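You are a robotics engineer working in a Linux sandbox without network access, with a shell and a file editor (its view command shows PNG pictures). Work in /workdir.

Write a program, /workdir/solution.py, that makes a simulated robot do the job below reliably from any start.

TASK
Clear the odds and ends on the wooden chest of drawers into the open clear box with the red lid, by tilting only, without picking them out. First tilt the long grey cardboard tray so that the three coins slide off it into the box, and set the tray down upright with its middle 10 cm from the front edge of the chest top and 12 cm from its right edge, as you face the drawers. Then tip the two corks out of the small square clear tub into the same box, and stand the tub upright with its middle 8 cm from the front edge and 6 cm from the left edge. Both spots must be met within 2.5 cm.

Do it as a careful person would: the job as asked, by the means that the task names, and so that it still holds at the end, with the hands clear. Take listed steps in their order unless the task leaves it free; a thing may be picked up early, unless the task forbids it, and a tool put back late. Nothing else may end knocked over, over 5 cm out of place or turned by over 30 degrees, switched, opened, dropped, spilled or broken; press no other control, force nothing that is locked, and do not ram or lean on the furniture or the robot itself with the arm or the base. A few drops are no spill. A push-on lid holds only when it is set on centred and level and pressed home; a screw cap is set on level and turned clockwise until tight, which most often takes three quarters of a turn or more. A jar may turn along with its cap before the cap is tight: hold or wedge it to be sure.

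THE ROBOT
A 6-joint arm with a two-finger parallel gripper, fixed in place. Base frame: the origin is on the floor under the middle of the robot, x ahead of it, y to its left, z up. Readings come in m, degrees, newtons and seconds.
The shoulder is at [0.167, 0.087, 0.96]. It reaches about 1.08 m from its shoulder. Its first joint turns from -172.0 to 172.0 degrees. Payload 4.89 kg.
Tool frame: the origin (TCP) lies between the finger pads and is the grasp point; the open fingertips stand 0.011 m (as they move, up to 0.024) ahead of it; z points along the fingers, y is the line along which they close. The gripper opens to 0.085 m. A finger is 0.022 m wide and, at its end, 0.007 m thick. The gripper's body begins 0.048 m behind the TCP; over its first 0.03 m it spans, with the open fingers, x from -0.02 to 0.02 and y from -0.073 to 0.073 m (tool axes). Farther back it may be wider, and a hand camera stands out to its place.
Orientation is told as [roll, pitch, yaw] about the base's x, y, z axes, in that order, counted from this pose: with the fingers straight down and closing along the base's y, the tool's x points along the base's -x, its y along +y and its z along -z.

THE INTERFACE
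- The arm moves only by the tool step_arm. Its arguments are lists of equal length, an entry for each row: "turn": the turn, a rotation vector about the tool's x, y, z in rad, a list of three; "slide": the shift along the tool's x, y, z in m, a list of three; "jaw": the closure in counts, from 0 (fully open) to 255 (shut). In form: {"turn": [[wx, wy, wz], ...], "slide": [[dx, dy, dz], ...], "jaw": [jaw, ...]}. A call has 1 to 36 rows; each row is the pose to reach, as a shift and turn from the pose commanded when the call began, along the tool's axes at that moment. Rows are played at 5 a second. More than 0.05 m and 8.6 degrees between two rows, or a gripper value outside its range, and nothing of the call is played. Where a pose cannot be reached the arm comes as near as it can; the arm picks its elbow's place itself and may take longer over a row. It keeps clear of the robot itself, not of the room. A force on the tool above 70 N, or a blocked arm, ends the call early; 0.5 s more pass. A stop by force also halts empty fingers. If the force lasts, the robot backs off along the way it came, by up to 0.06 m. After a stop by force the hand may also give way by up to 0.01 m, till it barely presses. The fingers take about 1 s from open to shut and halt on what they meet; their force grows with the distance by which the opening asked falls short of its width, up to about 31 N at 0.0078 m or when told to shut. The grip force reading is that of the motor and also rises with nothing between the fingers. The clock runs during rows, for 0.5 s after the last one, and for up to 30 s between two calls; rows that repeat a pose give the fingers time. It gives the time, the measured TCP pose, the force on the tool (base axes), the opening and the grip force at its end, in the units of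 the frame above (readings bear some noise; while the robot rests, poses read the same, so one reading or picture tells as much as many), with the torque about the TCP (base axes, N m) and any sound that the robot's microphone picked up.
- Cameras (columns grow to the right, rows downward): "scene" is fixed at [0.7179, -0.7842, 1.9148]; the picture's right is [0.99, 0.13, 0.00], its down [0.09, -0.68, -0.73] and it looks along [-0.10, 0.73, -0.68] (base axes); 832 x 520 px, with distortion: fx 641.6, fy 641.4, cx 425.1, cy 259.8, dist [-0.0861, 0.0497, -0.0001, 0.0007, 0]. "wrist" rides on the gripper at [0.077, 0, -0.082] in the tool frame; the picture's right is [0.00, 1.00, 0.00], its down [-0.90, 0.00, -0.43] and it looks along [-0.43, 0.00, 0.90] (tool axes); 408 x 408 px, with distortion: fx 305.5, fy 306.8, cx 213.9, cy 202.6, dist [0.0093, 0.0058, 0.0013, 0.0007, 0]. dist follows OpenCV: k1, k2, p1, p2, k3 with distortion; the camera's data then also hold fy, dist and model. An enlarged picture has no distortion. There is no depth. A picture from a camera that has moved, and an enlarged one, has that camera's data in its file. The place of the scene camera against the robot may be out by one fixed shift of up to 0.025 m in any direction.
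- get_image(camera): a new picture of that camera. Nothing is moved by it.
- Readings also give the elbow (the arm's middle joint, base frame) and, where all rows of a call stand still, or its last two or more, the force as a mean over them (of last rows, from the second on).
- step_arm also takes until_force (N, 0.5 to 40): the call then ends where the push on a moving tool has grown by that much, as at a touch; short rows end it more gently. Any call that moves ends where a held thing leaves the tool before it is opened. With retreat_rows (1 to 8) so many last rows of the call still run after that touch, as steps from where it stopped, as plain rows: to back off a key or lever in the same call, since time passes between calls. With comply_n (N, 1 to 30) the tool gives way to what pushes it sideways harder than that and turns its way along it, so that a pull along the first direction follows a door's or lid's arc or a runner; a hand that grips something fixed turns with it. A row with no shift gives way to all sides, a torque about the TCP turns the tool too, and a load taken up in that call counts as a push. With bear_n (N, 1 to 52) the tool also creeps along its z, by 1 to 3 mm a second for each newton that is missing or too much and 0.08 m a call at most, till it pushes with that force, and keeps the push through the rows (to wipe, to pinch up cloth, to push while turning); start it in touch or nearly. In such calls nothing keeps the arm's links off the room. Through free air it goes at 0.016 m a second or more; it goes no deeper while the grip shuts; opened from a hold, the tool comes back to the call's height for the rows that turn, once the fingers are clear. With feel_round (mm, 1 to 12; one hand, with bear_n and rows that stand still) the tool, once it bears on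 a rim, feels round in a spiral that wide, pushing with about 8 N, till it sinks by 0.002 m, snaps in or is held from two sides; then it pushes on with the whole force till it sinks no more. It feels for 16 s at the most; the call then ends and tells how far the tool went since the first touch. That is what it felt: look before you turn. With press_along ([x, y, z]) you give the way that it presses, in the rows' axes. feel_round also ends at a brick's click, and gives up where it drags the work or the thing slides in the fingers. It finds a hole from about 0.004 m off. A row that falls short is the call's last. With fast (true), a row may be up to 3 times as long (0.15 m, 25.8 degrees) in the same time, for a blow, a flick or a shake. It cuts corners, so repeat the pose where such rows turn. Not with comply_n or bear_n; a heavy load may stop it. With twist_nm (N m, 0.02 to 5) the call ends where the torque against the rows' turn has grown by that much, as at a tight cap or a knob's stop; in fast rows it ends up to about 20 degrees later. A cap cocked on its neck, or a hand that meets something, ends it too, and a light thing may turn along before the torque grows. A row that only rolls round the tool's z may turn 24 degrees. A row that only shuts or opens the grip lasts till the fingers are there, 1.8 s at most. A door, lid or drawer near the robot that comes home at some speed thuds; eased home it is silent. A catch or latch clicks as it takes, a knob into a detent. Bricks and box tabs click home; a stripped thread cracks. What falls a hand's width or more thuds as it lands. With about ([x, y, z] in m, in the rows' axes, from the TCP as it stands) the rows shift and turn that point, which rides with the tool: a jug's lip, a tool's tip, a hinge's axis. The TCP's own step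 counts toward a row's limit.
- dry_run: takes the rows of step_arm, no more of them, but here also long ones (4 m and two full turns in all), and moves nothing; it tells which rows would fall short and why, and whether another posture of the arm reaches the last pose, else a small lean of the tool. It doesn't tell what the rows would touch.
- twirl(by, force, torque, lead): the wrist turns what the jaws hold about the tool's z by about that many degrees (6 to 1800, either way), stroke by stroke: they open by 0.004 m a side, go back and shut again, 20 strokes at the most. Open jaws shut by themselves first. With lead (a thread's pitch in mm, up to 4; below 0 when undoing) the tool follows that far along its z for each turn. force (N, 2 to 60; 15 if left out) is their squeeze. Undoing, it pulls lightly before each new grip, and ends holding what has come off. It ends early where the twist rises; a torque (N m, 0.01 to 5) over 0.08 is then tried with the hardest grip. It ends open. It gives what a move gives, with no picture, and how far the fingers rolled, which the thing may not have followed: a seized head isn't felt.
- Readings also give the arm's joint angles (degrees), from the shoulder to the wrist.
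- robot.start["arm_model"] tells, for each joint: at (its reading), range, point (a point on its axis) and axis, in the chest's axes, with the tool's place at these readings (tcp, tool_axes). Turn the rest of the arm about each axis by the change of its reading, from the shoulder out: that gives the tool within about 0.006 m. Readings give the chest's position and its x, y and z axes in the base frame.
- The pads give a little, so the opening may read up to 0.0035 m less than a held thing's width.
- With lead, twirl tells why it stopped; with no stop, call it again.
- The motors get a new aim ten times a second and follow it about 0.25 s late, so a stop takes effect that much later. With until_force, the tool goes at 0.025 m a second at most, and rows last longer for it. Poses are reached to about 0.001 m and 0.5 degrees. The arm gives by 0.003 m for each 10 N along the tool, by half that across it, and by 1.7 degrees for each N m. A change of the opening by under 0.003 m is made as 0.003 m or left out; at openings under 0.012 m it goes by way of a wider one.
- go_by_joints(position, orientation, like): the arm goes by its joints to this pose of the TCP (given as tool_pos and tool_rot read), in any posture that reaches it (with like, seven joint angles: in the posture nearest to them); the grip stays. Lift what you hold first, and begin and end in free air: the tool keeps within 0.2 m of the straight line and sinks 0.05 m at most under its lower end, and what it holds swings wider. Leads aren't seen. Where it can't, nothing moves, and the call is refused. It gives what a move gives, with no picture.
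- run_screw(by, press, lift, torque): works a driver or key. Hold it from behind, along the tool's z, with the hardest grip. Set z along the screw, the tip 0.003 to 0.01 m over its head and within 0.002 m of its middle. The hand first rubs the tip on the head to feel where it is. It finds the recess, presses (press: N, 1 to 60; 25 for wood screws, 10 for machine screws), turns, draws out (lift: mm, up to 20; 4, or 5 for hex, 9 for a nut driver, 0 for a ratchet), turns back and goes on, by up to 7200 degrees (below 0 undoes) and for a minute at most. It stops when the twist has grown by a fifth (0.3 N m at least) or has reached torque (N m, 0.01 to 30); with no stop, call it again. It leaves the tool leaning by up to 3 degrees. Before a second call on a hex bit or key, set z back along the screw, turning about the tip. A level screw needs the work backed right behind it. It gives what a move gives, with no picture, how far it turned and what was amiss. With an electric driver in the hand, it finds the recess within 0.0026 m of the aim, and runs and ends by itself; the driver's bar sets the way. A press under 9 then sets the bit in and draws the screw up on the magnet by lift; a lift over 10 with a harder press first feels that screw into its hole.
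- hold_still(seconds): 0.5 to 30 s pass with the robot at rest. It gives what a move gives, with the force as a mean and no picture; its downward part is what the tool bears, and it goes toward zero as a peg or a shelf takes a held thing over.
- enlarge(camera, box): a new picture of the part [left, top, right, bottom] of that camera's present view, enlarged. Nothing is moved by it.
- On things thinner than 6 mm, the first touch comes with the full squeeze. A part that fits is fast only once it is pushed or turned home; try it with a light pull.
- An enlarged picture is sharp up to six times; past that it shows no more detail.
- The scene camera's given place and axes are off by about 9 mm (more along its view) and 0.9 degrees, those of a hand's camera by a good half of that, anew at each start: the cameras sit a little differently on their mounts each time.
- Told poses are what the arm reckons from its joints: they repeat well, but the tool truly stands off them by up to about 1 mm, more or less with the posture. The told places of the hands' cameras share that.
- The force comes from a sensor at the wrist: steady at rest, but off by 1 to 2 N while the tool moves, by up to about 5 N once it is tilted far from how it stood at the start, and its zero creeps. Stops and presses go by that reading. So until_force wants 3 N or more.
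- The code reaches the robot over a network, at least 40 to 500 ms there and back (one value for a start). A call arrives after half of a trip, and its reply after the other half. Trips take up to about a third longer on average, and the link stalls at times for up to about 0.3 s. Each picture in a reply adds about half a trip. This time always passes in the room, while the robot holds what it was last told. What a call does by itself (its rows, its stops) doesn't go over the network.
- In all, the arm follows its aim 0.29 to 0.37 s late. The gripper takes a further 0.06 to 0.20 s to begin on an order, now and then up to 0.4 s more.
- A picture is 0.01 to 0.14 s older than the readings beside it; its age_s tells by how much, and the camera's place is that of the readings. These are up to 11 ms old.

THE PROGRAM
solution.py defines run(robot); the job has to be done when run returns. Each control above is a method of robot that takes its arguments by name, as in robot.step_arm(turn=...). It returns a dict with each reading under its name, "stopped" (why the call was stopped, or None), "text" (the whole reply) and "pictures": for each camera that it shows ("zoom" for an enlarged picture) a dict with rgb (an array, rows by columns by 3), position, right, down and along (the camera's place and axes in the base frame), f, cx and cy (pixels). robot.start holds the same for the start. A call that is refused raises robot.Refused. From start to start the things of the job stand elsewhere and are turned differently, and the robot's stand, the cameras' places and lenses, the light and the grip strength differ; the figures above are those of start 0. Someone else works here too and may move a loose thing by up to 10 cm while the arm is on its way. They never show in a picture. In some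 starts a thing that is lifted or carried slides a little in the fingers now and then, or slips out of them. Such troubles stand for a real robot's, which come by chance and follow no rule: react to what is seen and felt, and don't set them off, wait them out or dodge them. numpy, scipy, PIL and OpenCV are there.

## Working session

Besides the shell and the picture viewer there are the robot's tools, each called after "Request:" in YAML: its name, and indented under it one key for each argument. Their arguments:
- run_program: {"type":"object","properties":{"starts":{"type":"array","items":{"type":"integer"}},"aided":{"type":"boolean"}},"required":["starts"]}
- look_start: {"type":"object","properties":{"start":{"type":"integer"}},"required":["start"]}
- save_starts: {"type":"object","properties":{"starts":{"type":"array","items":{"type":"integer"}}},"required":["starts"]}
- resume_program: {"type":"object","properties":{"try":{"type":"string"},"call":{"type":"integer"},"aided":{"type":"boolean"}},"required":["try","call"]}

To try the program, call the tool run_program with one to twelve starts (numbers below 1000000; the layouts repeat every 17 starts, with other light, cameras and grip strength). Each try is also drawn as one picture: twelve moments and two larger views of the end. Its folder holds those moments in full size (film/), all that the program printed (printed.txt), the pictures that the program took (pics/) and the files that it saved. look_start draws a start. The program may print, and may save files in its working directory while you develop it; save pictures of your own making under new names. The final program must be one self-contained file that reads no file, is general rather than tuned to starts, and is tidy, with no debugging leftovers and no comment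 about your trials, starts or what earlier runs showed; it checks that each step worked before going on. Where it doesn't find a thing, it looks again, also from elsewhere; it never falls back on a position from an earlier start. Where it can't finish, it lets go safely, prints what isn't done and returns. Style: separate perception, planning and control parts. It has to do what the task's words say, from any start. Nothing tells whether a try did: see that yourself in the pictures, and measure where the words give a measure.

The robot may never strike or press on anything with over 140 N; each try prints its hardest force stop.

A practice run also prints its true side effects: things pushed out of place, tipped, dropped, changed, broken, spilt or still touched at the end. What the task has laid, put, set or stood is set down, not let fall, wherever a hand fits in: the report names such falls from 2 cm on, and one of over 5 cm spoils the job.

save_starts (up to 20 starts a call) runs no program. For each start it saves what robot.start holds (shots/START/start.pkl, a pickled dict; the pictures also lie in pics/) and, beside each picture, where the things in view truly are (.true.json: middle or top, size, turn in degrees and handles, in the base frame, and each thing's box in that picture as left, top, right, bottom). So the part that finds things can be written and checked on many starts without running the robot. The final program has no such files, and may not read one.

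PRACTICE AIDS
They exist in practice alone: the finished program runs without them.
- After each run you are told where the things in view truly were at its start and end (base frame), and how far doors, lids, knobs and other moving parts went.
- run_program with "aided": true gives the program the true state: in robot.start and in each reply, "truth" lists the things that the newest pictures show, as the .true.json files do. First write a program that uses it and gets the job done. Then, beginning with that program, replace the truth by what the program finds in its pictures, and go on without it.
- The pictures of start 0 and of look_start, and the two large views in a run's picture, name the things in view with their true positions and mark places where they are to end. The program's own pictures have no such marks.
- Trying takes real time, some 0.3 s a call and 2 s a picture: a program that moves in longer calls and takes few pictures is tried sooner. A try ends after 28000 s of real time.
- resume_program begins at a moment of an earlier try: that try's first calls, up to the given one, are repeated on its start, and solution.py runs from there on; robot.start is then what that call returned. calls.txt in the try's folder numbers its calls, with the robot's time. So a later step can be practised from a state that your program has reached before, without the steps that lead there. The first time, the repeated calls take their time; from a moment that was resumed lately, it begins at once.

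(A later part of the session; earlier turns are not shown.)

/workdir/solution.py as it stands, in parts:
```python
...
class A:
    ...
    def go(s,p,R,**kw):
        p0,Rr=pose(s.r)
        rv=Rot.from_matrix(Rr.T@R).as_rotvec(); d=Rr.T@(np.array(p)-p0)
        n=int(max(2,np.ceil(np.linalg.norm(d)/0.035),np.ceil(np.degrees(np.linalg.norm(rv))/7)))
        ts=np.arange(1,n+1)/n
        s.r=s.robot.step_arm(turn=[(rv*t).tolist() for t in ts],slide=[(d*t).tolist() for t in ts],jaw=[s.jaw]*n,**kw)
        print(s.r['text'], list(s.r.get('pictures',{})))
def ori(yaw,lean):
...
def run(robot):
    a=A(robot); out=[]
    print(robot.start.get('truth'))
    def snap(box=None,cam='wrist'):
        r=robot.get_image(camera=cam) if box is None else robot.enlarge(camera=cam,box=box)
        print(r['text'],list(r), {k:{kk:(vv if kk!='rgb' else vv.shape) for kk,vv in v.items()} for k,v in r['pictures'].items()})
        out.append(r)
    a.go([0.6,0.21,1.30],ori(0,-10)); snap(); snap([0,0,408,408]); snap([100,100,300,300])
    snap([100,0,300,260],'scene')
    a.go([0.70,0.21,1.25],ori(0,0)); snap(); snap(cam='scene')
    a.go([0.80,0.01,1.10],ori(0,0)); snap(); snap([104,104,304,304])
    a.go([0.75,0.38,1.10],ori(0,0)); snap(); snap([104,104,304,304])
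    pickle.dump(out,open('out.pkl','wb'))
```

Request:
run_program:
  starts: [0]
  aided: true

```text
start 0: the program ran to its end; ended at 13 s after 14 calls; force stops 0; side effects: none; picture: runs/002_start0/film.png
truly, at the start (base frame, m): egg tray middle [0.93, 0.01, 0.896], turned -90.0 degrees; leftovers box middle [0.85, 0.21, 0.925], turned -90.0 degrees; coin middle [0.93, -0.025, 0.89], turned -90.0 degrees; coin middle [0.93, 0.01, 0.89], turned -90.0 degrees; coin middle [0.93, 0.045, 0.89], turned -90.0 degrees; small tub middle [0.76, 0.38, 0.9], turned -90.0 degrees; cork middle [0.773, 0.38, 0.909], turned -90.0 degrees; cork middle [0.747, 0.38, 0.909], turned -90.0 degrees
truly, at the end (base frame, m): egg tray middle [0.93, 0.01, 0.896], turned -90.0 degrees; leftovers box middle [0.85, 0.21, 0.925], turned -90.0 degrees; coin middle [0.93, -0.025, 0.89], turned -90.0 degrees; coin middle [0.93, 0.01, 0.89], turned -90.0 degrees; coin middle [0.93, 0.045, 0.89], turned -90.0 degrees; hall chest top top [0.78, 0.21, 0.885], turned -90.0 degrees; small tub middle [0.76, 0.38, 0.9], turned -90.0 degrees; cork middle [0.773, 0.38, 0.909], turned -90.0 degrees; cork middle [0.747, 0.38, 0.909], turned -90.0 degrees; sprung minus contact middle [0.927, 0.35, 0.91], slid to -0.0 (shut 0.0, open 0.003); leftovers box lid middle [0.958, 0.21, 1.036], turned to 115.0 degrees (shut 0.0, open 115.0); battery charger middle [0.94, 0.35, 0.899], turned -90.0 degrees; hall light switch middle [1.097, 0.45, 1.1], slid to -0.0 (shut 0.0, open 0.003); battery charger cord middle [1.063, 0.262, 0.983]; battery charger plug middle [1.09, 0.26, 1.185], turned -90.0 degrees; hall chest top drawer middle [0.832, 0.21, 0.747], slid to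 0.0 (shut 0.0, open 0.29)
truly, parts that move: fuse board cover turns from 0 (shut) to 110 (open) degrees: 0 at the start, 0 to 0 on the way, 0 at the end; leftovers box lid turns from 0 (shut) to 115 (open) degrees: 115 at the start, 115 to 115 on the way, 115 at the end; cooker breaker turns from 0 (shut) to 60 (open) degrees: 60 at the start, 60 to 60 on the way, 60 at the end; sockets breaker turns from 0 (shut) to 60 (open) degrees: 60 at the start, 60 to 60 on the way, 60 at the end; hall chest top drawer slides from 0 (shut) to 290 (open) mm: 0 at the start, 0 to 0 on the way, 0 at the end; hall light switch slides from 0 (shut) to 3 (open) mm: -0 at the start, -0 to -0 on the way, -0 at the end; sprung minus contact slides from 0 (shut) to 3 (open) mm: -0 at the start, -0 to -0 on the way, -0 at the end
}}
clock: 8.7
tool_pos: [0.7996, 0.0091, 1.0997]
tool_rot: [0.1, 0.0, 0.0]
wrist_force: [0.1, 0.2, 0.3]
moment: [-0.03, 0.03, 0.02]
opening: 0.0852
grasp_force: 0.1
joint angles: [-9.7, 33.8, 0.0, 52.0, 85.8, 89.9, -9.8]
elbow: [0.294, -0.0329, 1.313]
joints allow a turn about the tool's z of: [180.0, -160.0]
chest position: [0.0001, -0.0, 0.9599]
chest axes: [[1.0, -0.0001, 0.0], [0.0001, 1.0, 0.0], [0.0, 0.0, 1.0]] []
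taken ['stopped', 'text', 'taken', 'truth', 'pictures'] {'wrist': {'position': array([0.7226, 0.0088, 1.1811]), 'right': array([ 0.e+00,  1.e+00, -6.e-04]), 'down': array([9.022e-01, 2.000e-04, 4.313e-01]), 'along': array([ 4.313e-01, -6.000e-04, -9.022e-01]), 'f': 305.5, 'cx': 213.9, 'cy': 202.6, 'fy': 306.8, 'dist': array([0.0093, 0.0058, 0.0013, 0.0007, 0.    ]), 'model': 'radial', 'age_s': 0.123, 'rgb': (408, 408, 3)}}
2.04 times; it has an f, cx and cy of its own ['stopped', 'text', '2.04 times; it has an f, cx and cy of its own', 'truth', 'pictures'] {'zoom': {'position': array([0.7227, 0.0089, 1.181 ]), 'right': array([ 0.    ,  1.    , -0.0012]), 'down': array([9.021e-01, 5.000e-04, 4.317e-01]), 'along': array([ 0.4317, -0.0011, -0.9021]), 'f': 623.9, 'cx': 224.2, 'cy': 201.3, 'age_s': 0.112, 'rgb': (408, 408, 3)}}
clock: 12.2
tool_pos: [0.7512, 0.3807, 1.1001]
tool_rot: [-0.1, -0.1, 0.0]
wrist_force: [0.1, -0.1, 0.2]
moment: [0.03, 0.01, 0.01]
opening: 0.0852
grasp_force: 0.0
joint angles: [19.1, 43.5, 0.0, 35.8, 79.2, 90.1, 19.1]
elbow: [0.3342, 0.1021, 1.2691]
joints allow a turn about the tool's z of: [150.0, -190.0]
chest position: [0.0001, 0.0001, 0.9599]
chest axes: [[1.0, 0.0001, 0.0], [-0.0001, 1.0, 0.0], [0.0, 0.0, 1.0]] []
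taken ['stopped', 'text', 'taken', 'truth', 'pictures'] {'wrist': {'position': array([0.6739, 0.3806, 1.181 ]), 'right': array([-4.0e-04,  1.0e+00, -2.3e-03]), 'down': array([0.902 , 0.0014, 0.4317]), 'along': array([ 0.4317, -0.0018, -0.902 ]), 'f': 305.5, 'cx': 213.9, 'cy': 202.6, 'fy': 306.8, 'dist': array([0.0093, 0.0058, 0.0013, 0.0007, 0.    ]), 'model': 'radial', 'age_s': 0.113, 'rgb': (408, 408, 3)}}
2.04 times; it has an f, cx and cy of its own ['stopped', 'text', '2.04 times; it has an f, cx and cy of its own', 'truth', 'pictures'] {'zoom': {'position': array([0.6739, 0.3803, 1.181 ]), 'right': array([-4.0e-04,  1.0e+00, -1.6e-03]), 'down': array([0.902 , 0.001 , 0.4317]), 'along': array([ 0.4317, -0.0012, -0.902 ]), 'f': 623.9, 'cx': 224.2, 'cy': 201.3, 'age_s': 0.103, 'rgb': (408, 408, 3)}}
```

```bash
cd /workdir && ls -R runs/002_start0 | head -60; cat runs/002_start0/calls.txt; head -c 3500 runs/002_start0/printed.txt | tail -c 1800; python3 -c "
import pickle,cv2,numpy as np,glob
f=glob.glob('runs/002_start0/**/out.pkl',recursive=True)[0]
o=pickle.load(open(f,'rb'))
ims=[]
for r in o:
    for k,p in r['pictures'].items():
        print(k,p['rgb'].shape,p['f'],p['cx'],p['cy'])
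        im=p['rgb'][:,:,::-1]
        ims.append(cv2.resize(im,(408,408)))
while len(ims)%4: ims.append(np.zeros_like(ims[0]))
cv2.imwrite('/tmp/a.png',np.vstack([np.hstack(ims[i:i+4]) for i in range(0,len(ims),4)]))
"
```

```text
runs/002_start0:
calls.txt
film
film.png
out.pkl
pics
printed.txt
solution.py

runs/002_start0/film:
00_0s.png
01_0s.png
02_6s.png
03_6s.png
04_6s.png
05_6s.png
06_6s.png
07_12s.png
08_12s.png
09_12s.png
10_13s.png
11_13s.png

runs/002_start0/pics:
000_scene.json
000_scene.png
000_wrist.json
000_wrist.png
002_wrist.json
002_wrist.png
003_zoom.json
003_zoom.png
004_zoom.json
004_zoom.png
005_zoom.json
005_zoom.png
008_wrist.json
008_wrist.png
009_scene.json
009_scene.png
011_wrist.json
011_wrist.png
012_zoom.json
012_zoom.png
015_wrist.json
015_wrist.png
016_zoom.json
016_zoom.png
1 3.4 s step_arm
2 3.5 s get_image
3 3.8 s enlarge
4 3.9 s enlarge
5 4.1 s enlarge
6 5.9 s step_arm
7 6.0 s get_image
8 6.2 s get_image
9 8.7 s step_arm
10 8.8 s get_image
11 9.0 s enlarge
12 12.2 s step_arm
13 12.3 s get_image
14 12.5 s enlarge
003 , 0.5791]), 'along': array([ 0.5791,  0.0028, -0.8153]), 'f': 305.5, 'cx': 213.9, 'cy': 202.6, 'fy': 306.8, 'dist': array([0.0093, 0.0058, 0.0013, 0.0007, 0.    ]), 'model': 'radial', 'age_s': 0.122, 'rgb': (408, 408, 3)}}
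1.01 times; it has an f, cx and cy of its own ['stopped', 'text', '1.01 times; it has an f, cx and cy of its own', 'truth', 'pictures'] {'zoom': {'position': array([0.5094, 0.2093, 1.3662]), 'right': array([-0.0042,  1.    ,  0.0013]), 'down': array([0.8151, 0.0026, 0.5794]), 'along': array([ 0.5794,  0.0035, -0.8151]), 'f': 307.4, 'cx': 213.8, 'cy': 203.0, 'age_s': 0.132, 'rgb': (408, 408, 3)}}
2.04 times; it has an f, cx and cy of its own ['stopped', 'text', '2.04 times; it has an f, cx and cy of its own', 'truth', 'pictures'] {'zoom': {'position': array([0.5094, 0.2092, 1.3662]), 'right': array([-0.0042,  1.    ,  0.0016]), 'down': array([0.815 , 0.0025, 0.5796]), 'along': array([ 0.5796,  0.0037, -0.815 ]), 'f': 623.9, 'cx': 232.4, 'cy': 209.5, 'age_s': 0.121, 'rgb': (408, 408, 3)}}
1.94 times; it has an f, cx and cy of its own ['stopped', 'text', '1.94 times; it has an f, cx and cy of its own', 'truth', 'pictures'] {'zoom': {'position': array([ 0.7179, -0.7842,  1.9148]), 'right': array([0.9914, 0.1305, 0.    ]), 'down': array([ 0.0889, -0.6755, -0.732 ]), 'along': array([-0.0955,  0.7257, -0.6813]), 'f': 1241.5, 'cx': 855.7, 'cy': 517.8, 'age_s': 0.129, 'rgb': (518, 832, 3)}}
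clock: 5.9
tool_pos: [0.6999, 0.2098, 1.2508]
tool_rot: [-0.1, -0.3, 0.0]
wrist_force: [-0.2, 0.0, 0.0]
moment: [-0.01, -0.04, 0.02]
opening: 0.0852
grasp_force: 0.0
joint angles: [6.7, 28.1, 0.0, 38.2, 66.5, 90.2, 6.7]
elbow: [0.2578, 0.0298, 1.3347]
joints allow a turn about the tool's z of: [160.0, -180.0]
chest position: [0.0002, -0.0, 0.9599]
chest axes: [[1.0, 0.0wrist (408, 408, 3) 305.5 213.9 202.6
zoom (408, 408, 3) 307.4 213.8 203.0
zoom (408, 408, 3) 623.9 232.4 209.5
zoom (518, 832, 3) 1241.5 855.7 517.8
wrist (408, 408, 3) 305.5 213.9 202.6
scene (520, 832, 3) 641.6 425.1 259.8
wrist (408, 408, 3) 305.5 213.9 202.6
zoom (408, 408, 3) 623.9 224.2 201.3
wrist (408, 408, 3) 305.5 213.9 202.6
zoom (408, 408, 3) 623.9 224.2 201.3
```

View /tmp/a.png

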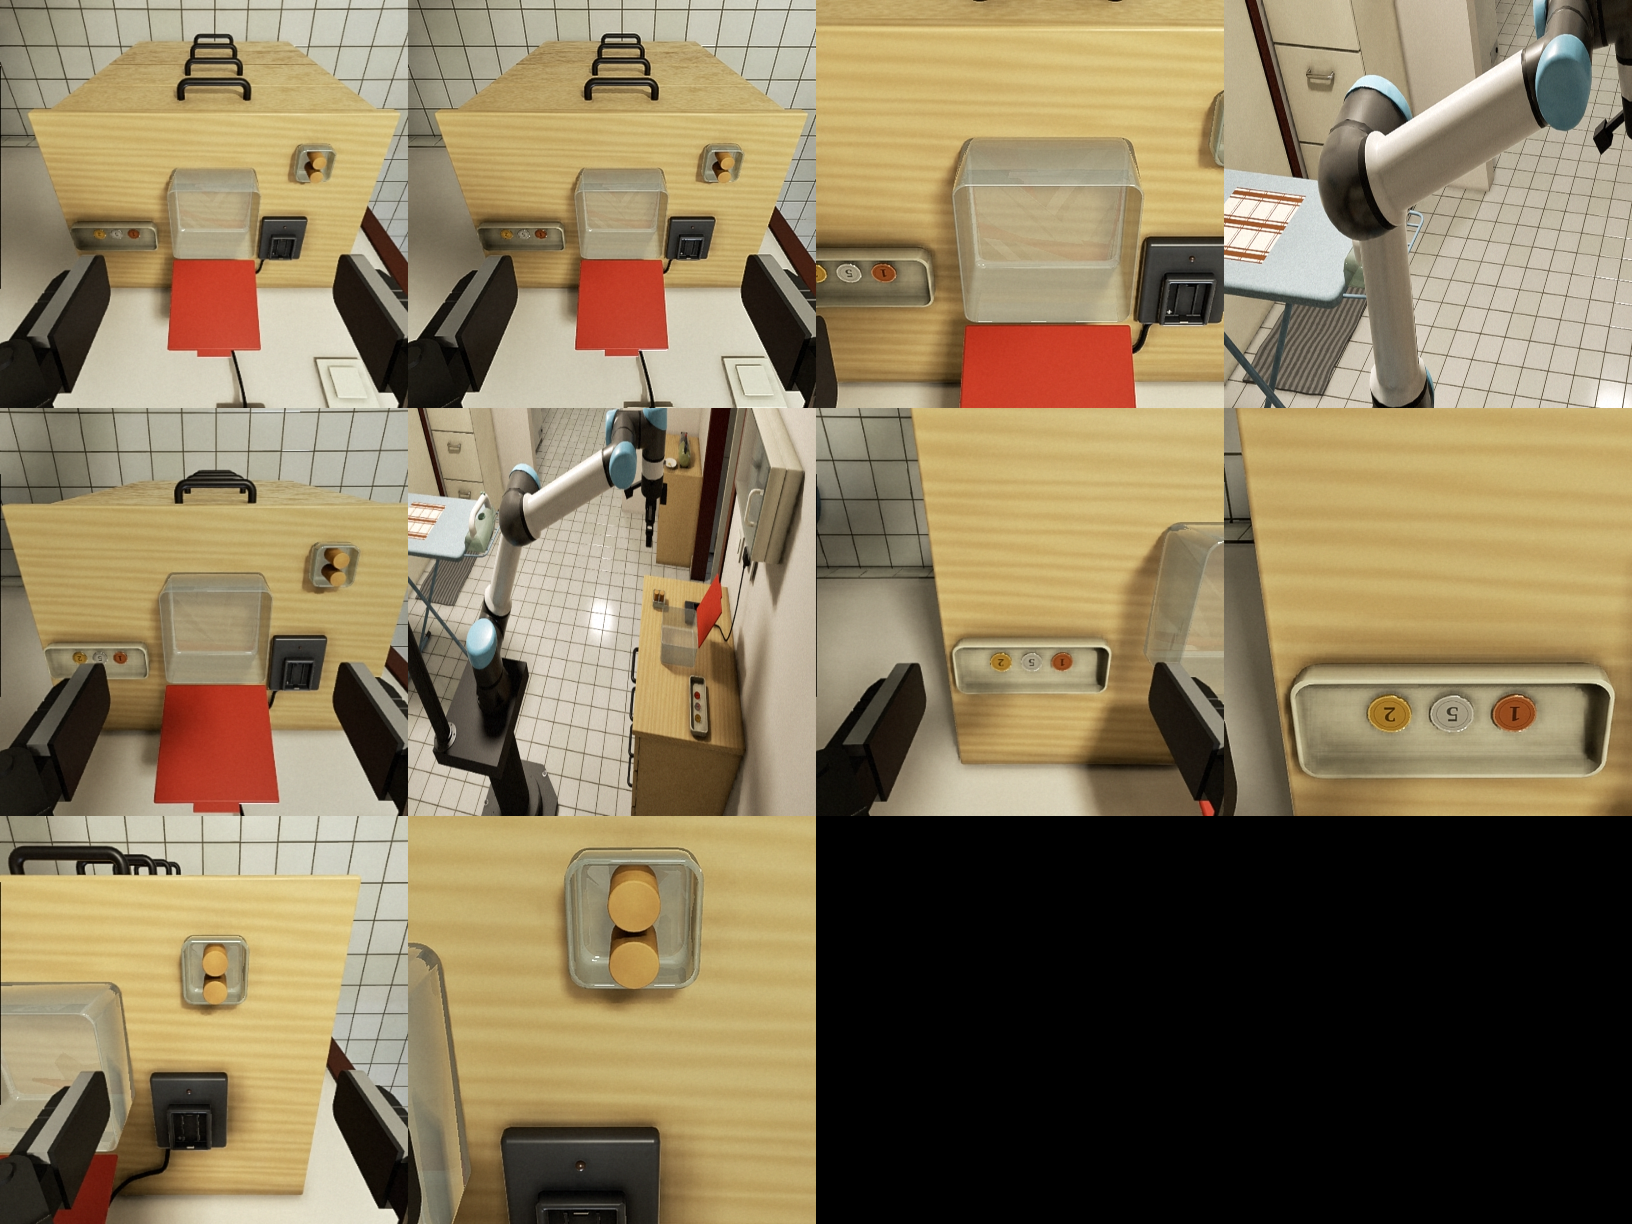

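```bash
cd /workdir && cat > dev/common.py <<'EOF'
import numpy as np, cv2, pickle, json, glob
from scipy.spatial.transform import Rotation as Rot
R0=np.diag([-1.,1,-1])
def pose(r): return np.array(r['tool_pos']), Rot.from_euler('xyz',r['tool_rot'],degrees=True).as_matrix()@R0
def proj(p,X):
    X=np.atleast_2d(X)-p['position']
    x=X@p['right']/(X@p['along']); y=X@p['down']/(X@p['along'])
    if 'dist' in p:
        k1,k2,p1,p2,k3=p['dist']; r2=x*x+y*y; g=1+k1*r2+k2*r2*r2+k3*r2**3
        x,y=x*g+2*p1*x*y+p2*(r2+2*x*x), y*g+p1*(r2+2*y*y)+2*p2*x*y
    return np.c_[x*p['f']+p['cx'],y*p.get('fy',p['f'])+p['cy']]
def plane_view(p,o,u,v,ur,vr,res):
    U,V=np.meshgrid(np.arange(*ur,res),np.arange(*vr,res))
    X=np.array(o)+U.reshape(-1,1)*np.array(u)+V.reshape(-1,1)*np.array(v)
    uv=proj(p,X).astype(np.float32).reshape(*U.shape,2)
    return cv2.remap(p['rgb'],uv[...,0],uv[...,1],cv2.INTER_LINEAR)
def grid(im,ur,vr,res,step):
    im=im.copy()
    for u in np.arange(np.ceil(ur[0]/step)*step,ur[1],step):
        c=int((u-ur[0])/res); cv2.line(im,(c,0),(c,im.shape[0]),(0,255,0),1); cv2.putText(im,'%d'%round(u*1000),(c+1,12),0,0.35,(255,0,0),1)
    for v in np.arange(np.ceil(vr[0]/step)*step,vr[1],step):
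        c=int((v-vr[0])/res); cv2.line(im,(0,c),(im.shape[1],c),(0,255,0),1); cv2.putText(im,'%d'%round(v*1000),(1,c-2),0,0.35,(255,0,0),1)
    return im
def save(f,im): cv2.imwrite(f,np.ascontiguousarray(im[:,:,::-1]))
EOF
python3 - <<'EOF'
import re
s=open('/workdir/solution.py').read()
s=s[:s.index("    a.go([0.6,0.21,1.30]")]
s+='''    sc=robot.start['pictures']['scene']
    P=np.array([0.50,0.25,1.15])
    v=P+[0,0,0.08]-sc['position']; v/=np.linalg.norm(v)
    z=np.array([0,0,-1.]); z-=v*(z@v); z/=np.linalg.norm(z)
    x=np.cross(v,z)
    for k,(ang,jaw) in enumerate([(0,0),(0,60),(90,60),(90,0)]):
        R=np.c_[x,v,z]@Rot.from_euler('z',ang,degrees=True).as_matrix()
        a.jaw=jaw
        a.go(P,R); a.go(P,R)
        c=P-0.09*z-sc['position']; u=sc['cx']+sc['f']*(c@sc['right'])/(c@sc['along']); w=sc['cy']+sc['f']*(c@sc['down'])/(c@sc['along'])
        w=max(w,121)
        snap([int(u-190),int(w-120),int(u+190),int(w+120)],'scene'); out[-1].update(tool_pos=a.r['tool_pos'],tool_rot=a.r['tool_rot'])
    pickle.dump(out,open('out.pkl','wb'))
'''
s=s.replace("print(s.r['text'], list(s.r.get('pictures',{})))","print(s.r['tool_pos'],s.r['opening'],s.r['stopped'])").replace("        print(r['text'],list(r)","        0 and print(r['text'],list(r)")
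open('/workdir/solution.py','w').write(s)
EOF
```

```text
(no output)
```

Request:
run_program:
  starts: [4]

```text
start 4: the program ran to its end; ended at 14 s after 12 calls; force stops 0; side effects: none; picture: runs/003_start4/film.png
truly, at the start (base frame, m): egg tray middle [0.88, 0.01, 0.896], turned -90.0 degrees; leftovers box middle [0.8, 0.21, 0.925], turned -90.0 degrees; coin middle [0.88, -0.025, 0.89], turned -90.0 degrees; coin middle [0.88, 0.01, 0.89], turned -90.0 degrees; coin middle [0.88, 0.045, 0.89], turned -90.0 degrees; hall chest top top [0.73, 0.21, 0.885], turned -90.0 degrees; small tub middle [0.71, 0.38, 0.9], turned -90.0 degrees; cork middle [0.723, 0.38, 0.909], turned -90.0 degrees; cork middle [0.697, 0.38, 0.909], turned -90.0 degrees
truly, at the end (base frame, m): egg tray middle [0.88, 0.01, 0.896], turned -90.0 degrees; leftovers box middle [0.8, 0.21, 0.925], turned -90.0 degrees; coin middle [0.88, -0.025, 0.89], turned -90.0 degrees; coin middle [0.88, 0.01, 0.89], turned -90.0 degrees; coin middle [0.88, 0.045, 0.89], turned -90.0 degrees; hall chest top top [0.73, 0.21, 0.885], turned -90.0 degrees; small tub middle [0.71, 0.38, 0.9], turned -90.0 degrees; cork middle [0.723, 0.38, 0.909], turned -90.0 degrees; cork middle [0.697, 0.38, 0.909], turned -90.0 degrees; leftovers box lid middle [0.908, 0.21, 1.036], turned to 115.0 degrees (shut 0.0, open 115.0)
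truly, parts that move: leftovers box lid turns from 0 (shut) to 115 (open) degrees: 115 at the start, 115 to 115 on the way, 115 at the end
None
[0.5, 0.2504, 1.1493] 0.0852 None
[0.4994, 0.2494, 1.1504] 0.0852 None
[0.5009, 0.2503, 1.1503] 0.0651 None
[0.4999, 0.2502, 1.1503] 0.0651 None
[0.4999, 0.2499, 1.1495] 0.0651 None
[0.4999, 0.2499, 1.1496] 0.0651 None
[0.5, 0.2499, 1.1505] 0.0852 None
[0.5002, 0.2498, 1.1495] 0.0852 None
```

```bash
cd /workdir/dev && python3 - <<'EOF'
from common import *
o=pickle.load(open('../runs/003_start4/out.pkl','rb'))
ims=[]
for k,r in enumerate(o):
    if k==0: continue
    p=r['pictures']['zoom']; P,R=pose(r)
    u=R[:,0] if k<2 else R[:,1]
    ur=(-0.125,0.125); vr=(-0.26,0.04); res=0.0005
    im=plane_view(p,P,u,R[:,2],ur,vr,res)
    im=(255*(im/255.)**0.55).astype(np.uint8)
    ims.append(grid(im,ur,vr,res,0.02))
save('/tmp/a.png',np.hstack(ims))
EOF
```

```text
(no output)
```

View /tmp/a.png

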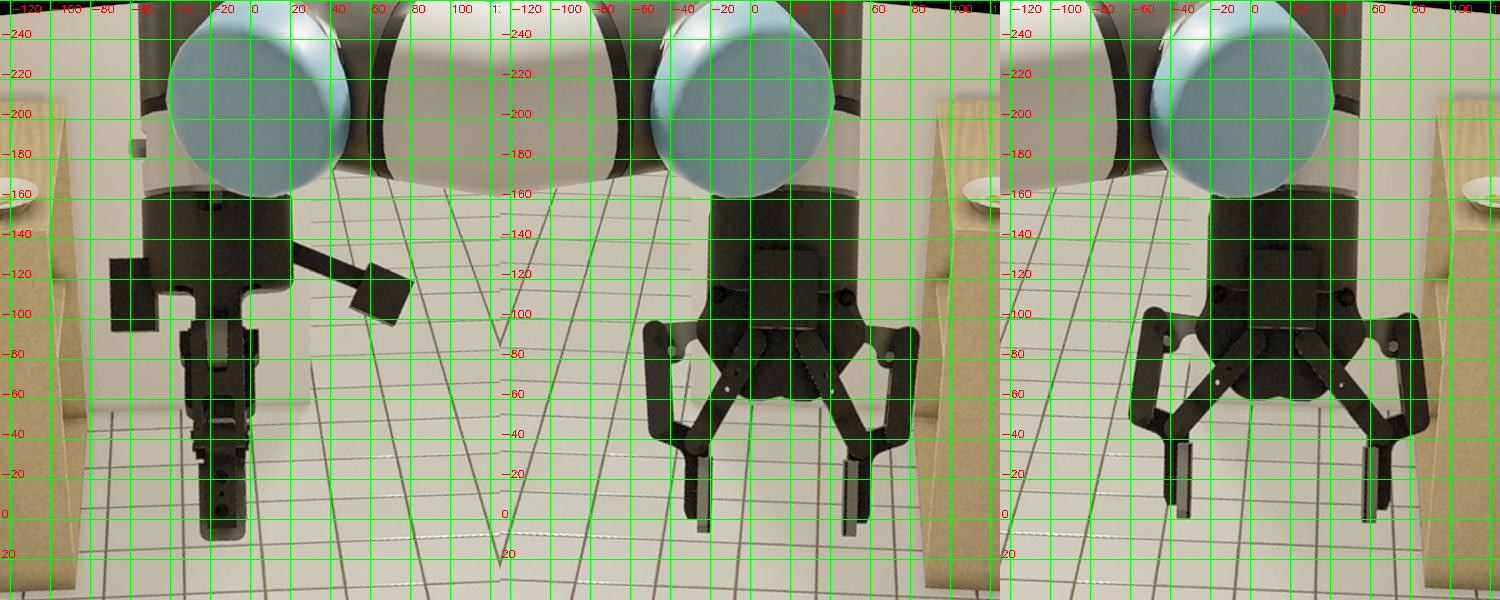

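```bash
cd /workdir/dev && python3 - <<'EOF'
from common import *
def cam(i): return pickle.load(open(f'../shots/{i}/start.pkl','rb'))['pictures']['scene']
off={0:(0,0),3:(0,0),6:(0,0),9:(0,0),7:(.05,0),10:(.05,0),12:(.05,0),13:(.05,.05),16:(.05,.05),8:(.05,.05),15:(.05,.05),5:(.05,.05)}
def ray(i,u,v):
    p=cam(i); K=np.array([[p['f'],0,p['cx']],[0,p['fy'],p['cy']],[0,0,1]])
    x,y=cv2.undistortPoints(np.array([[[u,v]]],float),K,p['dist'])[0,0]
    d=x*p['right']+y*p['down']+p['along']; return p['position']+[*off[i],0],d/np.linalg.norm(d)
def tri(*obs):
    A=0;b=0
    for o in obs:
        c,d=ray(*o); M=np.eye(3)-np.outer(d,d); A=A+M; b=b+M@c
    return np.linalg.solve(A,b).round(3)
print('fuse front bottom right',tri((0,697,196),(7,1486-832,104),(8,678,638-520),(13,1436-832,155),(12,312,33)))
print('fuse front bottom left',tri((7,1335-832,50),(8,507,548-520),(13,1336-832,72),(12,124,96),(6,128,129),(9,962-832,665-520)))
print('fuse front top right',tri((0,744,72),(13,1466-832,37),(10,700,1138-1040)))
print('handle bottom',tri((0,688,146),(7,1461-832,48),(8,657,588-520),(13,1420-832,113)))
print('chest back right',tri((0,688,437),(7,1540-832,397),(8,709,879-520),(12,360,187),(6,320,156)))
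print('chest back left',tri((0,650,230),(7,1319-832,233),(8,479,702-520),(12,117,319),(6,122,358)))
print('chest front left',tri((0,481,213),(7,1139-832,287),(8,314,790-520),(12,231,474),(6,320,479)))
o=pickle.load(open('../runs/002_start0/out.pkl','rb'))
p=o[0]['pictures']['wrist']
ur=(-0.15,0.57); vr=(0.62,1.16)
im=plane_view(p,[0,0,0.885],[0,1,0],[1,0,0],ur,vr,0.0007)
save('/tmp/a.png',grid(im,ur,vr,0.0007,0.05))
EOF
```

```text
fuse front bottom right [1.026 0.051 1.326]
fuse front bottom left [1.014 0.371 1.326]
fuse front top right [1.025 0.048 1.537]
handle bottom [1.001 0.084 1.395]
chest back right [ 1.125 -0.089  0.869]
chest back left [1.123 0.517 0.867]
chest front left [0.691 0.512 0.872]
```

View /tmp/a.png

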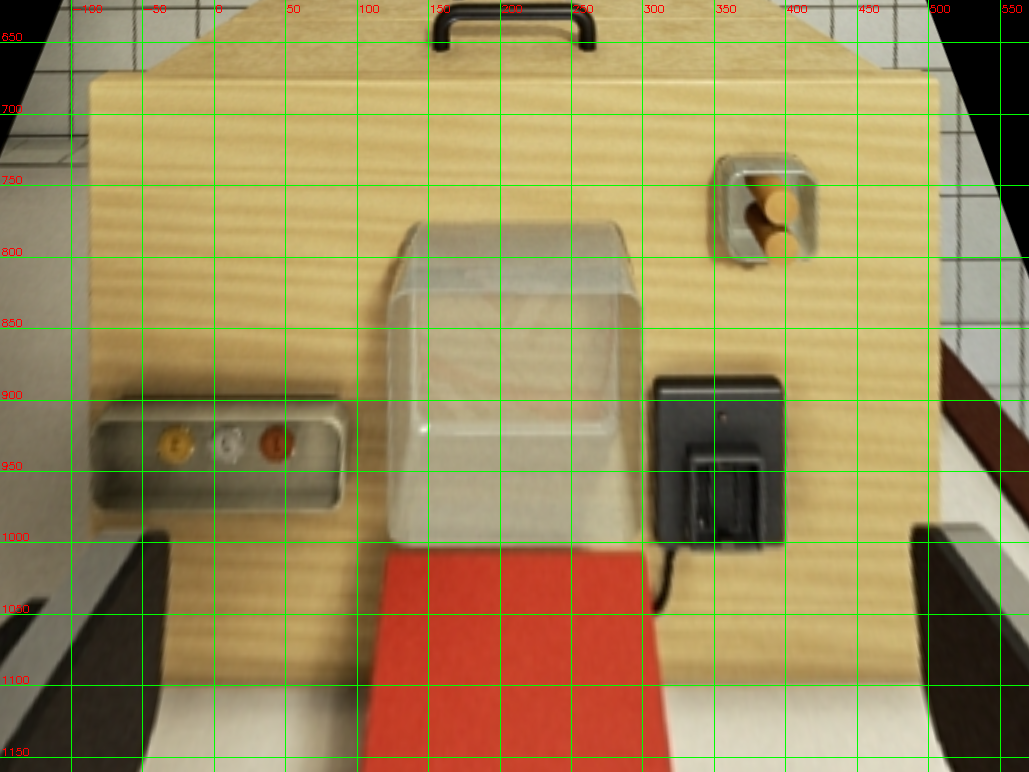

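```bash
cd /workdir/dev && cat > p0_base.py <<'EOF'
"""Empties a tray of coins and a tub of corks into an open box by tilting them,
and stands each on its spot on the chest of drawers.

Poses are 4x4 matrices in the robot's base frame; lengths are in metres and angles in radians.
"""
from dataclasses import dataclass, field

import cv2
import numpy as np
from scipy import ndimage
from scipy.spatial.transform import Rotation

DEG = np.pi / 180


@dataclass(frozen=True)
class Kind:
    """A container to be emptied. Its frame: origin under its middle, x along its length, z up."""
    name: str
    load: str
    count: int
    length: float
    width: float
    height: float
    filled_height: float
    sides: int
    grip_back: float
    leans: tuple
    from_front: float
    from_side: float
    side: str


TRAY = Kind("tray", "coins", 3, length=0.17, width=0.065, height=0.022, filled_height=0.022,
            sides=2, grip_back=0.045, leans=(45, 35, 55, 25),
            from_front=0.10, from_side=0.12, side="right")
TUB = Kind("tub", "corks", 2, length=0.06, width=0.06, height=0.03, filled_height=0.044,
           sides=4, grip_back=0.008, leans=(55, 45, 35, 25),
           from_front=0.08, from_side=0.06, side="left")

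# The box's frame: origin under its middle, x towards the hinge of the lid, z up.
BOX_SIDE, BOX_HEIGHT = 0.15, 0.08
LID_LENGTH, LID_OPEN = 0.15, 115 * DEG


class Failed(Exception):
    """A step that cannot be done."""


def frame(position=(0, 0, 0), yaw=0.0, pitch=0.0, roll=0.0):
    """The pose that rolls about x, pitches about y, yaws about z and then shifts; takes arrays too."""
    angles = np.stack(np.broadcast_arrays(roll, pitch, yaw), -1).astype(float)
    position = np.asarray(position, float)
    poses = np.zeros(np.broadcast_shapes(angles.shape[:-1], position.shape[:-1]) + (4, 4))
    turns = Rotation.from_euler("xyz", angles.reshape(-1, 3)).as_matrix()
    poses[..., :3, :3] = turns.reshape(angles.shape[:-1] + (3, 3))
    poses[..., :3, 3] = position
    poses[..., 3, 3] = 1
    return poses


def inverse(pose):
    return np.linalg.inv(pose)


def carry(pose, points):
    """The points (n, 3) of a pose's frame in the frame that the pose is told in."""
    return np.asarray(points, float) @ np.swapaxes(pose[..., :3, :3], -1, -2) + pose[..., None, :3, 3]


def heading(pose):
    return np.arctan2(pose[1, 0], pose[0, 0])


def wrap(angle, period=2 * np.pi):
    return (angle + period / 2) % period - period / 2


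def shifted(pose, shift):
    moved = np.array(pose)
    moved[..., :3, 3] += shift
    return moved


def raised(pose, height):
    return shifted(pose, (0, 0, height))


def lid_frame(box, opening=LID_OPEN):
    """The lid's frame: origin mid-hinge, x along the lid towards its free edge."""
    return box @ frame((BOX_SIDE / 2, 0, BOX_HEIGHT), pitch=opening - np.pi)


@dataclass
class World:
    """What is known of the room. The chest's frame: origin at the front right corner of its top,
    x towards the wall, y to the left."""
    chest: np.ndarray
    width: float
    depth: float
    box: np.ndarray = None
    things: dict = field(default_factory=dict)
    clutter: list = field(default_factory=list)

    @property
    def top(self):
        return self.chest[2, 3]

    def spot(self, kind):
        across = kind.from_side if kind.side == "right" else self.width - kind.from_side
        return carry(self.chest, [(kind.from_front, across, 0)])[0]

EOF
cat > p2_plan.py <<'EOF'

# ======================================================================================
# Planning
# ======================================================================================

FINGER_HALF_WIDTH = 0.011
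TIP_OPEN, TIP_GRIPPING = 0.011, 0.019
TIP_GAP = 0.003
HOVER = 0.07
POUR_TILT = 135 * DEG
WALL_UNIT_DEPTH, WALL_UNIT_ABOVE = 0.13, 0.42

# The hand as balls in the tool frame: x, y, z, radius.
FINGER_BALLS = np.array([(0, side * 0.044, z, 0.011) for side in (-1, 1) for z in (0.006, -0.008, -0.022)])
HAND_BALLS = np.array(
    [(0, side * 0.056, z, 0.018) for side in (-1, 1) for z in (-0.042, -0.06, -0.078)]
    + [(0, y, z, 0.02) for y in (-0.025, 0, 0.025) for z in (-0.068, -0.092)]
    + [(0, 0, z, 0.04) for z in (-0.12, -0.145, -0.17, -0.2)]
    + [(-0.043, y, z, 0.016) for y in (-0.008, 0.008) for z in (-0.093, -0.112)]
    + [(0.08, 0, -0.103, 0.022), (0.052, 0, -0.118, 0.012), (0, 0, -0.242, 0.05), (0, 0, -0.27, 0.048)])


def between(start, end, step=0.015, turn_step=5 * DEG, spin=0):
    """Poses from start to end on a straight line. The tool's x swings round the vertical by the
    short way, plus `spin` whole turns, while its lean changes evenly."""
    def split(pose):
        yaw = np.arctan2(pose[0, 1], -pose[1, 1])
        return yaw, frame(yaw=-yaw)[:3, :3] @ pose[:3, :3]

    (yaw, first), (last_yaw, last) = split(start), split(end)
    swing = wrap(last_yaw - yaw) + 2 * np.pi * spin
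    lean = Rotation.from_matrix(last @ first.T).as_rotvec()
    shift = end[:3, 3] - start[:3, 3]
    count = max(np.linalg.norm(shift) / step, np.hypot(swing, np.linalg.norm(lean)) / turn_step)
    share = np.linspace(0, 1, int(count) + 2)
    poses = frame(start[:3, 3] + share[:, None] * shift, yaw + share * swing)
    poses[:, :3, :3] = poses[:, :3, :3] @ Rotation.from_rotvec(share[:, None] * lean).as_matrix() @ first
    return poses


def through(*poses):
    return np.concatenate([between(a, b) for a, b in zip(poses, poses[1:])])


class Arm:
    """The arm's kinematics in its working posture: elbow up, wrist not flipped."""

    def __init__(self, start):
        model = start["arm_model"]
        points, axes = np.array(model["point"]), np.array(model["axis"])
        self.base = np.array(start["chest position"]) + points[0]
        self.upper, self.fore = (np.linalg.norm(np.cross(points[j] - points[i], axes[1]))
                                 for i, j in ((1, 3), (3, 4)))
        self.offset = (points[5] - points[0]) @ axes[1]
        self.wrist = abs((points[6] - points[5]) @ axes[5])
        self.hand = (np.array(model["tcp"]) - points[5]) @ axes[6]
        self.roll_limit = model["range"][6][1] * DEG

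    def solve(self, poses):
        """For tool poses: the reach to spare (below 0 where the posture won't do), the last joint's
        angle, and the balls of wrist and forearm."""
        along = poses[:, :3, 2]
        centre = poses[:, :3, 3] - self.hand * along
        flat = centre[:, :2] - self.base[:2]
        pan = np.arctan2(flat[:, 1], flat[:, 0]) - np.arcsin(
            np.minimum(self.offset / np.linalg.norm(flat, axis=1), 1))
        left = np.stack([-np.sin(pan), np.cos(pan), 0 * pan], 1)
        link = np.cross(along, left)
        bend = np.linalg.norm(link, axis=1)
        link /= np.maximum(bend, 1e-9)[:, None]
        corner = centre - self.wrist * link
        tip = corner - self.offset * left
        span = np.linalg.norm(tip - self.base, axis=1)
        roll = np.arctan2(np.sum(poses[:, :3, 1] * link, 1), -np.sum(poses[:, :3, 0] * link, 1))
        spare = np.minimum.reduce([self.upper + self.fore - span, 0.1 * (bend - np.sin(20 * DEG)),
                                   0.1 * (self.roll_limit - 5 * DEG - abs(roll))])
        line = (tip - self.base) / span[:, None]
        ahead = (span ** 2 + self.upper ** 2 - self.fore ** 2) / (2 * span)
        rise = np.sqrt(np.maximum(self.upper ** 2 - ahead ** 2, 0))
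        elbow = self.base + ahead[:, None] * line + rise[:, None] * np.cross(line, left)
        balls = [(centre + corner) / 2, corner, corner - 0.03 * link, (corner + tip) / 2, tip]
        balls += [tip + share * (elbow - tip) for share in (0.15, 0.3, 0.5)]
        return spare, roll, np.stack(balls, 1)


class Obstacles:
    """The room as blocks, without the container `but`."""

    def __init__(self, world, but=None):
        blocks = []

        def add(pose, low, high):
            low, high = np.array(low, float), np.array(high, float)
            blocks.append((inverse(pose @ frame((low + high) / 2)), (high - low) / 2))

        add(world.chest, (-0.005, 0, -1), (world.depth, world.width, 0))
        add(world.chest, (world.depth, -1, -1), (world.depth + 1, 2, 2))
        add(world.chest, (world.depth - WALL_UNIT_DEPTH, 0.1, WALL_UNIT_ABOVE), (world.depth, world.width, 1))
        add(world.chest, (world.depth - 0.06, 0.4 * world.width, 0), (world.depth, 0.75 * world.width, 1))
        if world.box is not None:
            half = BOX_SIDE / 2
            for quarter in range(4):
                add(world.box @ frame(yaw=quarter * np.pi / 2), (half - 0.004, -half, 0), (half, half, BOX_HEIGHT))
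            add(lid_frame(world.box), (0, -half, -0.006), (LID_LENGTH + 0.012, half, 0.004))
        for kind, pose in world.things.items():
            if kind is not but:
                add(pose, (-kind.length / 2, -kind.width / 2, 0), (kind.length / 2, kind.width / 2, kind.filled_height))
        for pose, size in world.clutter:
            add(pose, (-size[0] / 2, -size[1] / 2, 0), (size[0] / 2, size[1] / 2, size[2]))
        self.frames = np.array([block[0] for block in blocks], np.float32)
        self.halves = np.array([block[1] for block in blocks], np.float32)

    def gap(self, centres, radii, with_chest=True):
        """The least gap to any block for each set of balls (poses, balls, 3)."""
        first = 0 if with_chest else 1
        frames, halves = self.frames[first:], self.halves[first:]
        local = centres.astype(np.float32) @ frames[:, :3, :3].reshape(-1, 3).T + frames[:, :3, 3].ravel()
        beyond = np.maximum(abs(local) - halves.ravel(), 0).reshape(*centres.shape[:2], -1, 3)
        return (np.sqrt(np.einsum("pbki,pbki->pbk", beyond, beyond).min(2)) - radii).min(1)


@dataclass
class Hold:
    """A container in the fingers: its pose in the tool frame, with its x towards the pouring lip."""
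    kind: Kind
    pose: np.ndarray

    @staticmethod
    def leaning(kind, lean):
        """The hold across the width, the hand leaning away from the lip with its camera uppermost."""
        height = TIP_GAP + TIP_GRIPPING * np.cos(lean) + FINGER_HALF_WIDTH * np.sin(lean)
        return Hold(kind, inverse(frame((-kind.grip_back, 0, height), pitch=-lean, roll=np.pi)))

    def tool_for(self, container):
        return container @ inverse(self.pose)

    def balls(self):
        kind, radius = self.kind, self.kind.height / 2
        xs, ys = (np.linspace(radius - size / 2, size / 2 - radius, int(size / radius))
                  for size in (kind.length, kind.width))
        rim = [(x, y, radius) for x in xs for y in ys if x in xs[[0, -1]] or y in ys[[0, -1]]]
        return carry(self.pose, rim), 1.2 * radius


@dataclass
class Pour:
    """Tool poses from level to fully tilted, with the tilt at each."""
    poses: np.ndarray
    tilts: np.ndarray
    cost: float


class Planner:
    """Finds grips, pours, set-downs and routes that are in reach and clear of the room."""

    def __init__(self, arm, world):
        self.arm, self.world = arm, world

    def gaps(self, poses, obstacles, hold=None):
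        """Clearance of arm, hand and load at each pose. Fingers and load may come down on the chest."""
        low_centres, low_radii = FINGER_BALLS[:, :3], FINGER_BALLS[:, 3]
        if hold:
            centres, radius = hold.balls()
            low_centres = np.vstack([low_centres, centres])
            low_radii = np.append(low_radii, np.full(len(centres), radius))
        return np.minimum.reduce([
            obstacles.gap(self.arm.solve(poses)[2], 0.052),
            obstacles.gap(carry(poses, HAND_BALLS[:, :3]), HAND_BALLS[:, 3]),
            obstacles.gap(carry(poses, low_centres), low_radii, with_chest=False)])

    def spare_reach(self, poses):
        spare, roll, _ = self.arm.solve(poses)
        return -1.0 if np.any(abs(np.diff(roll)) > np.pi) else spare.min()

    def strain(self, poses, obstacles, hold=None):
        """How tight a motion is in reach and clearance; infinite where it cannot be made."""
        spare = self.spare_reach(poses)
        if spare < 0.003:
            return np.inf
        gap = self.gaps(poses, obstacles, hold).min()
        if gap < 0.002:
            return np.inf
        return max(0.03 - spare, 0) / 0.02 + (max(0.018 - gap, 0) / 0.008) ** 2

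    def route(self, start, end, hold=None, but=None):
        """The cheapest of some paths from start to end, straight or by way of points higher up
        and nearer to the robot."""
        obstacles = Obstacles(self.world, hold.kind if hold else but)
        ends = np.array([start, end])
        spare = min(0.004, self.arm.solve(ends)[0].min() - 0.002)
        room = min(0.02, self.gaps(ends, obstacles, hold).min() - 0.002)
        front = -self.world.chest[:3, 0]
        low, high = sorted((start[2, 3], end[2, 3]))
        levels = [(start[2, 3], end[2, 3])] + [(high + up, high + up) for up in (0, 0.04, 0.1, 0.18)]
        pulls = (0, 0.05, 0.12, 0.2)
        options = sorted(((first + last - low - high + 0.8 * (out + back) + 0.5 * abs(spin), first, last, out, back, spin)
                          for first, last in levels for out in pulls for back in pulls for spin in (0, -1, 1)))
        for _, first, last, out, back, spin in options:
            leave, arrive = raised(start, first - start[2, 3]), raised(end, last - end[2, 3])
            turn_from, turn_to = shifted(leave, out * front), shifted(arrive, back * front)
            path = np.concatenate([through(start, leave, turn_from), between(turn_from, turn_to, spin=spin),
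                                   through(turn_to, arrive, end)])
            if self.spare_reach(path) >= spare and self.gaps(path, obstacles, hold).min() >= room:
                return path
        return None

    def pour(self, hold, start_heading):
        """The best way to tilt the held container over the box, with the lip as low as is safe.
        The container may swing round the vertical while the tilt is still small."""
        kind, box = hold.kind, self.world.box
        obstacles = Obstacles(self.world, kind)
        tilts = np.arange(0, POUR_TILT + 0.01, 7.5 * DEG)
        swung = np.clip((tilts - 15 * DEG) / (70 * DEG), 0, 1)
        to_tool = frame((-kind.length / 2, 0, -kind.height)) @ inverse(hold.pose)
        heights = BOX_HEIGHT + np.arange(-0.025, 0.1, 0.01)
        floor = BOX_HEIGHT + np.interp(tilts, (30 * DEG, 85 * DEG), (kind.height + 0.015, -0.03))

        def poses_at(yaws, lip_heights):
            lips = box[:3, 3] + np.stack([-0.02 * np.cos(yaws), -0.02 * np.sin(yaws), lip_heights], 1)
            return frame(lips, yaws, tilts) @ to_tool

        options = sorted((abs(first) / (60 * DEG) + abs(swing) / (60 * DEG), first, swing)
                         for first in np.arange(-90, 91, 15) * DEG for swing in np.arange(-90, 91, 15) * DEG)
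        best = None
        for cost, first, swing in options:
            if best and cost >= best.cost:
                break
            yaws = start_heading + first + swing * swung
            if self.spare_reach(poses_at(yaws, floor)) < 0.003:
                continue
            stack = np.concatenate([poses_at(yaws, np.full(len(tilts), height)) for height in heights])
            tight = (self.gaps(stack, obstacles, hold) < 0.018).reshape(len(heights), -1)
            if tight[-1].any():
                continue
            least = np.maximum(heights[0] + 0.01 * np.maximum.accumulate(tight[::-1]).sum(0), floor)
            lip_heights = np.max(least - 0.05 * abs(tilts[:, None] - tilts), 1)
            poses = poses_at(yaws, lip_heights)
            cost += self.strain(poses, obstacles, hold)
            cost += (lip_heights[tilts >= 90 * DEG].mean() - heights[0]) / 0.02
            if np.isfinite(cost) and (best is None or cost < best.cost):
                best = Pour(poses, tilts, cost)
        return best

    def set_down(self, hold, place, liked_heading):
        """(cost, tool pose) for standing the held container at a place, turned so that all is clear."""
        obstacles = Obstacles(self.world, hold.kind)
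        best = (np.inf, None)
        square = heading(self.world.chest)
        for yaw in square + np.arange(0, 360, 15) * DEG:
            tool = hold.tool_for(frame(place, yaw))
            cost = (abs(wrap(yaw - liked_heading)) / (90 * DEG) + abs(wrap(yaw - square, np.pi / 2)) / (30 * DEG)
                    + self.strain(between(raised(tool, HOVER), tool), obstacles, hold))
            if cost < best[0]:
                best = (cost, tool)
        return best

    def grips(self, kind, pouring):
        """Ways to take a container that let the rest be done, best first: (hold, tool pose)."""
        obstacles = Obstacles(self.world, kind)
        found = []
        for side in range(kind.sides):
            container = self.world.things[kind] @ frame(yaw=2 * np.pi * side / kind.sides)
            for rank, lean in enumerate(kind.leans):
                hold = Hold.leaning(kind, lean * DEG)
                tool = hold.tool_for(container)
                cost = 0.5 * rank + self.strain(between(raised(tool, HOVER), tool), obstacles)
                if np.isfinite(cost):
                    cost += self.set_down(hold, self.world.spot(kind), heading(container))[0]
                if np.isfinite(cost) and pouring:
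                    pour = self.pour(hold, heading(container))
                    cost += pour.cost if pour else np.inf
                if np.isfinite(cost):
                    found.append((cost, hold, tool))
        return [(hold, tool) for _, hold, tool in sorted(found, key=lambda option: option[0])]

EOF
cat > t_plan.py <<'EOF'
import pickle,time
exec(open('p0_base.py').read()+open('p2_plan.py').read())
s=pickle.load(open('../shots/0/start.pkl','rb'))
arm=Arm(s); print(vars(arm))
T=frame(s['tool_pos'])@frame(pitch=np.pi); print(arm.solve(T[None]))
for dx,dy in((0,0),(-.05,0),(-.05,-.05)):
    o=np.array([dx,dy,0.885])
    w=World(frame(o+[.68,-.09,0]),.6,.42,frame(o+[.85,.21,0]),{TRAY:frame(o+[.93,.01,0],np.pi/2),TUB:frame(o+[.76,.38,0],np.pi/2)},[(frame(o+[.94,.35,0]),(.11,.09,.03))])
    pl=Planner(arm,w)
    for kind in (TRAY,TUB):
        t=time.time(); g=pl.grips(kind,True); print(kind.name,len(g),time.time()-t)
        for hold,tool in g[:3]:
            c=tool@hold.pose; p=pl.pour(hold,heading(c))
            cs=p.poses@hold.pose; lips=carry(cs,[(kind.length/2,0,kind.height)])[:,0]
            ya=lambda T:round(np.arctan2(-T[0,1],T[1,1])/DEG)
            sd=pl.set_down(hold,w.spot(kind),heading(c))
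            print('  head',ya(c),'lean',round(np.arccos(-tool[2,2])/DEG),'spare',arm.solve(tool[None])[0].round(3),'pour',ya(cs[0]),ya(cs[-1]),round(p.cost,2),'lip',((lips[:,2]-.965)*1000).round().astype(int)[::2],'spare',arm.solve(p.poses)[0].min().round(3),'set',round(sd[0],2),ya(sd[1]@hold.pose))
        w.things[kind]=frame(w.spot(kind),np.pi/2)
EOF
python3 t_plan.py
```

```text
{'base': array([0.0601, 0.    , 0.9599]), 'upper': np.float64(0.425038637160022), 'fore': np.float64(0.39205673923312123), 'offset': np.float64(0.13398826000000003), 'wrist': np.float64(0.09998476000000002), 'hand': np.float64(0.24204823), 'roll_limit': 3.0543261909900767}
(array([0.06579799]), array([-0.89019807]), array([[[ 0.32524189, -0.1145461 ,  1.54464823],
        [ 0.29378378, -0.0756922 ,  1.54464823],
        [ 0.27490604, -0.05237631,  1.54464823],
        [ 0.24171618, -0.1178488 ,  1.54464823],
        [ 0.18964859, -0.1600054 ,  1.54464823],
        [ 0.15695207, -0.11962195,  1.51710634],
        [ 0.12425555, -0.0792385 ,  1.48956446],
        [ 0.0806602 , -0.02539389,  1.45284194]]]))
tray 1 0.1741957664489746
  head 90 lean 25 spare [0.024] pour 75 165 5.37 lip [45 38 37 24 11 13 26 39 52 65] spare 0.028 set 0.0 90
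tub 2 0.8806464672088623
  head 0 lean 55 spare [0.009] pour 75 165 5.63 lip [55 45 45 35 35 22  9 19 32 45] spare 0.023 set 0.67 -15
  head 0 lean 45 spare [0.013] pour 75 165 7.27 lip [55 45 45 35 35 33 46 59 72 85] spare 0.037 set 0.46 0
tray 4 0.43361973762512207
  head 90 lean 45 spare [0.042] pour 90 150 1.75 lip [ 45  38  37  25  12  -1 -14 -25 -18  -5] spare 0.023 set 0.0 90
  head 90 lean 35 spare [0.05] pour 90 165 2.35 lip [45 38 37 45 32 19  6 -7 -8  5] spare 0.041 set 0.0 90
  head 90 lean 55 spare [0.033] pour 75 150 1.89 lip [ 45  38  37  24  11  -2 -15 -25 -25 -25] spare 0.024 set 0.0 90
tub 3 1.0847368240356445
  head 0 lean 55 spare [0.011] pour -75 -75 5.14 lip [55 45 45 32 25 15 16 29 42 55] spare 0.013 set 0.58 0
  head -90 lean 45 spare [0.041] pour -90 180 6.15 lip [55 45 45 45 38 25 36 49 62 75] spare 0.017 set 1.11 -75
  head 0 lean 45 spare [0.016] pour 90 180 7.02 lip [55 45 45 45 38 25 36 49 62 75] spare 0.038 set 0.3 0
tray 4 0.44112443923950195
  head 90 lean 45 spare [0.043] pour 90 150 1.23 lip [ 45  38  37  25  12  -1 -14 -25 -25 -15] spare 0.029 set 0.0 90
  head 90 lean 35 spare [0.051] pour 75 165 1.85 lip [ 45  38  37  24  11  -2 -15 -25 -25 -25] spare 0.048 set 0.0 90
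  head 90 lean 55 spare [0.03] pour 75 150 1.83 lip [ 45  38  37  24  11  -2 -15 -25 -25 -25] spare 0.026 set 0.0 90
tub 4 1.2300405502319336
  head -90 lean 55 spare [0.037] pour -90 -75 4.16 lip [55 45 45 32 25 15 16 29 42 55] spare 0.012 set 0.67 -75
  head -90 lean 45 spare [0.044] pour -90 180 5.52 lip [55 45 45 45 38 25 36 49 62 75] spare 0.037 set 0.67 -75
  head 0 lean 55 spare [0.006] pour -60 -75 5.16 lip [55 45 45 32 25 15 16 29 42 55] spare 0.012 set 0.67 -15
```

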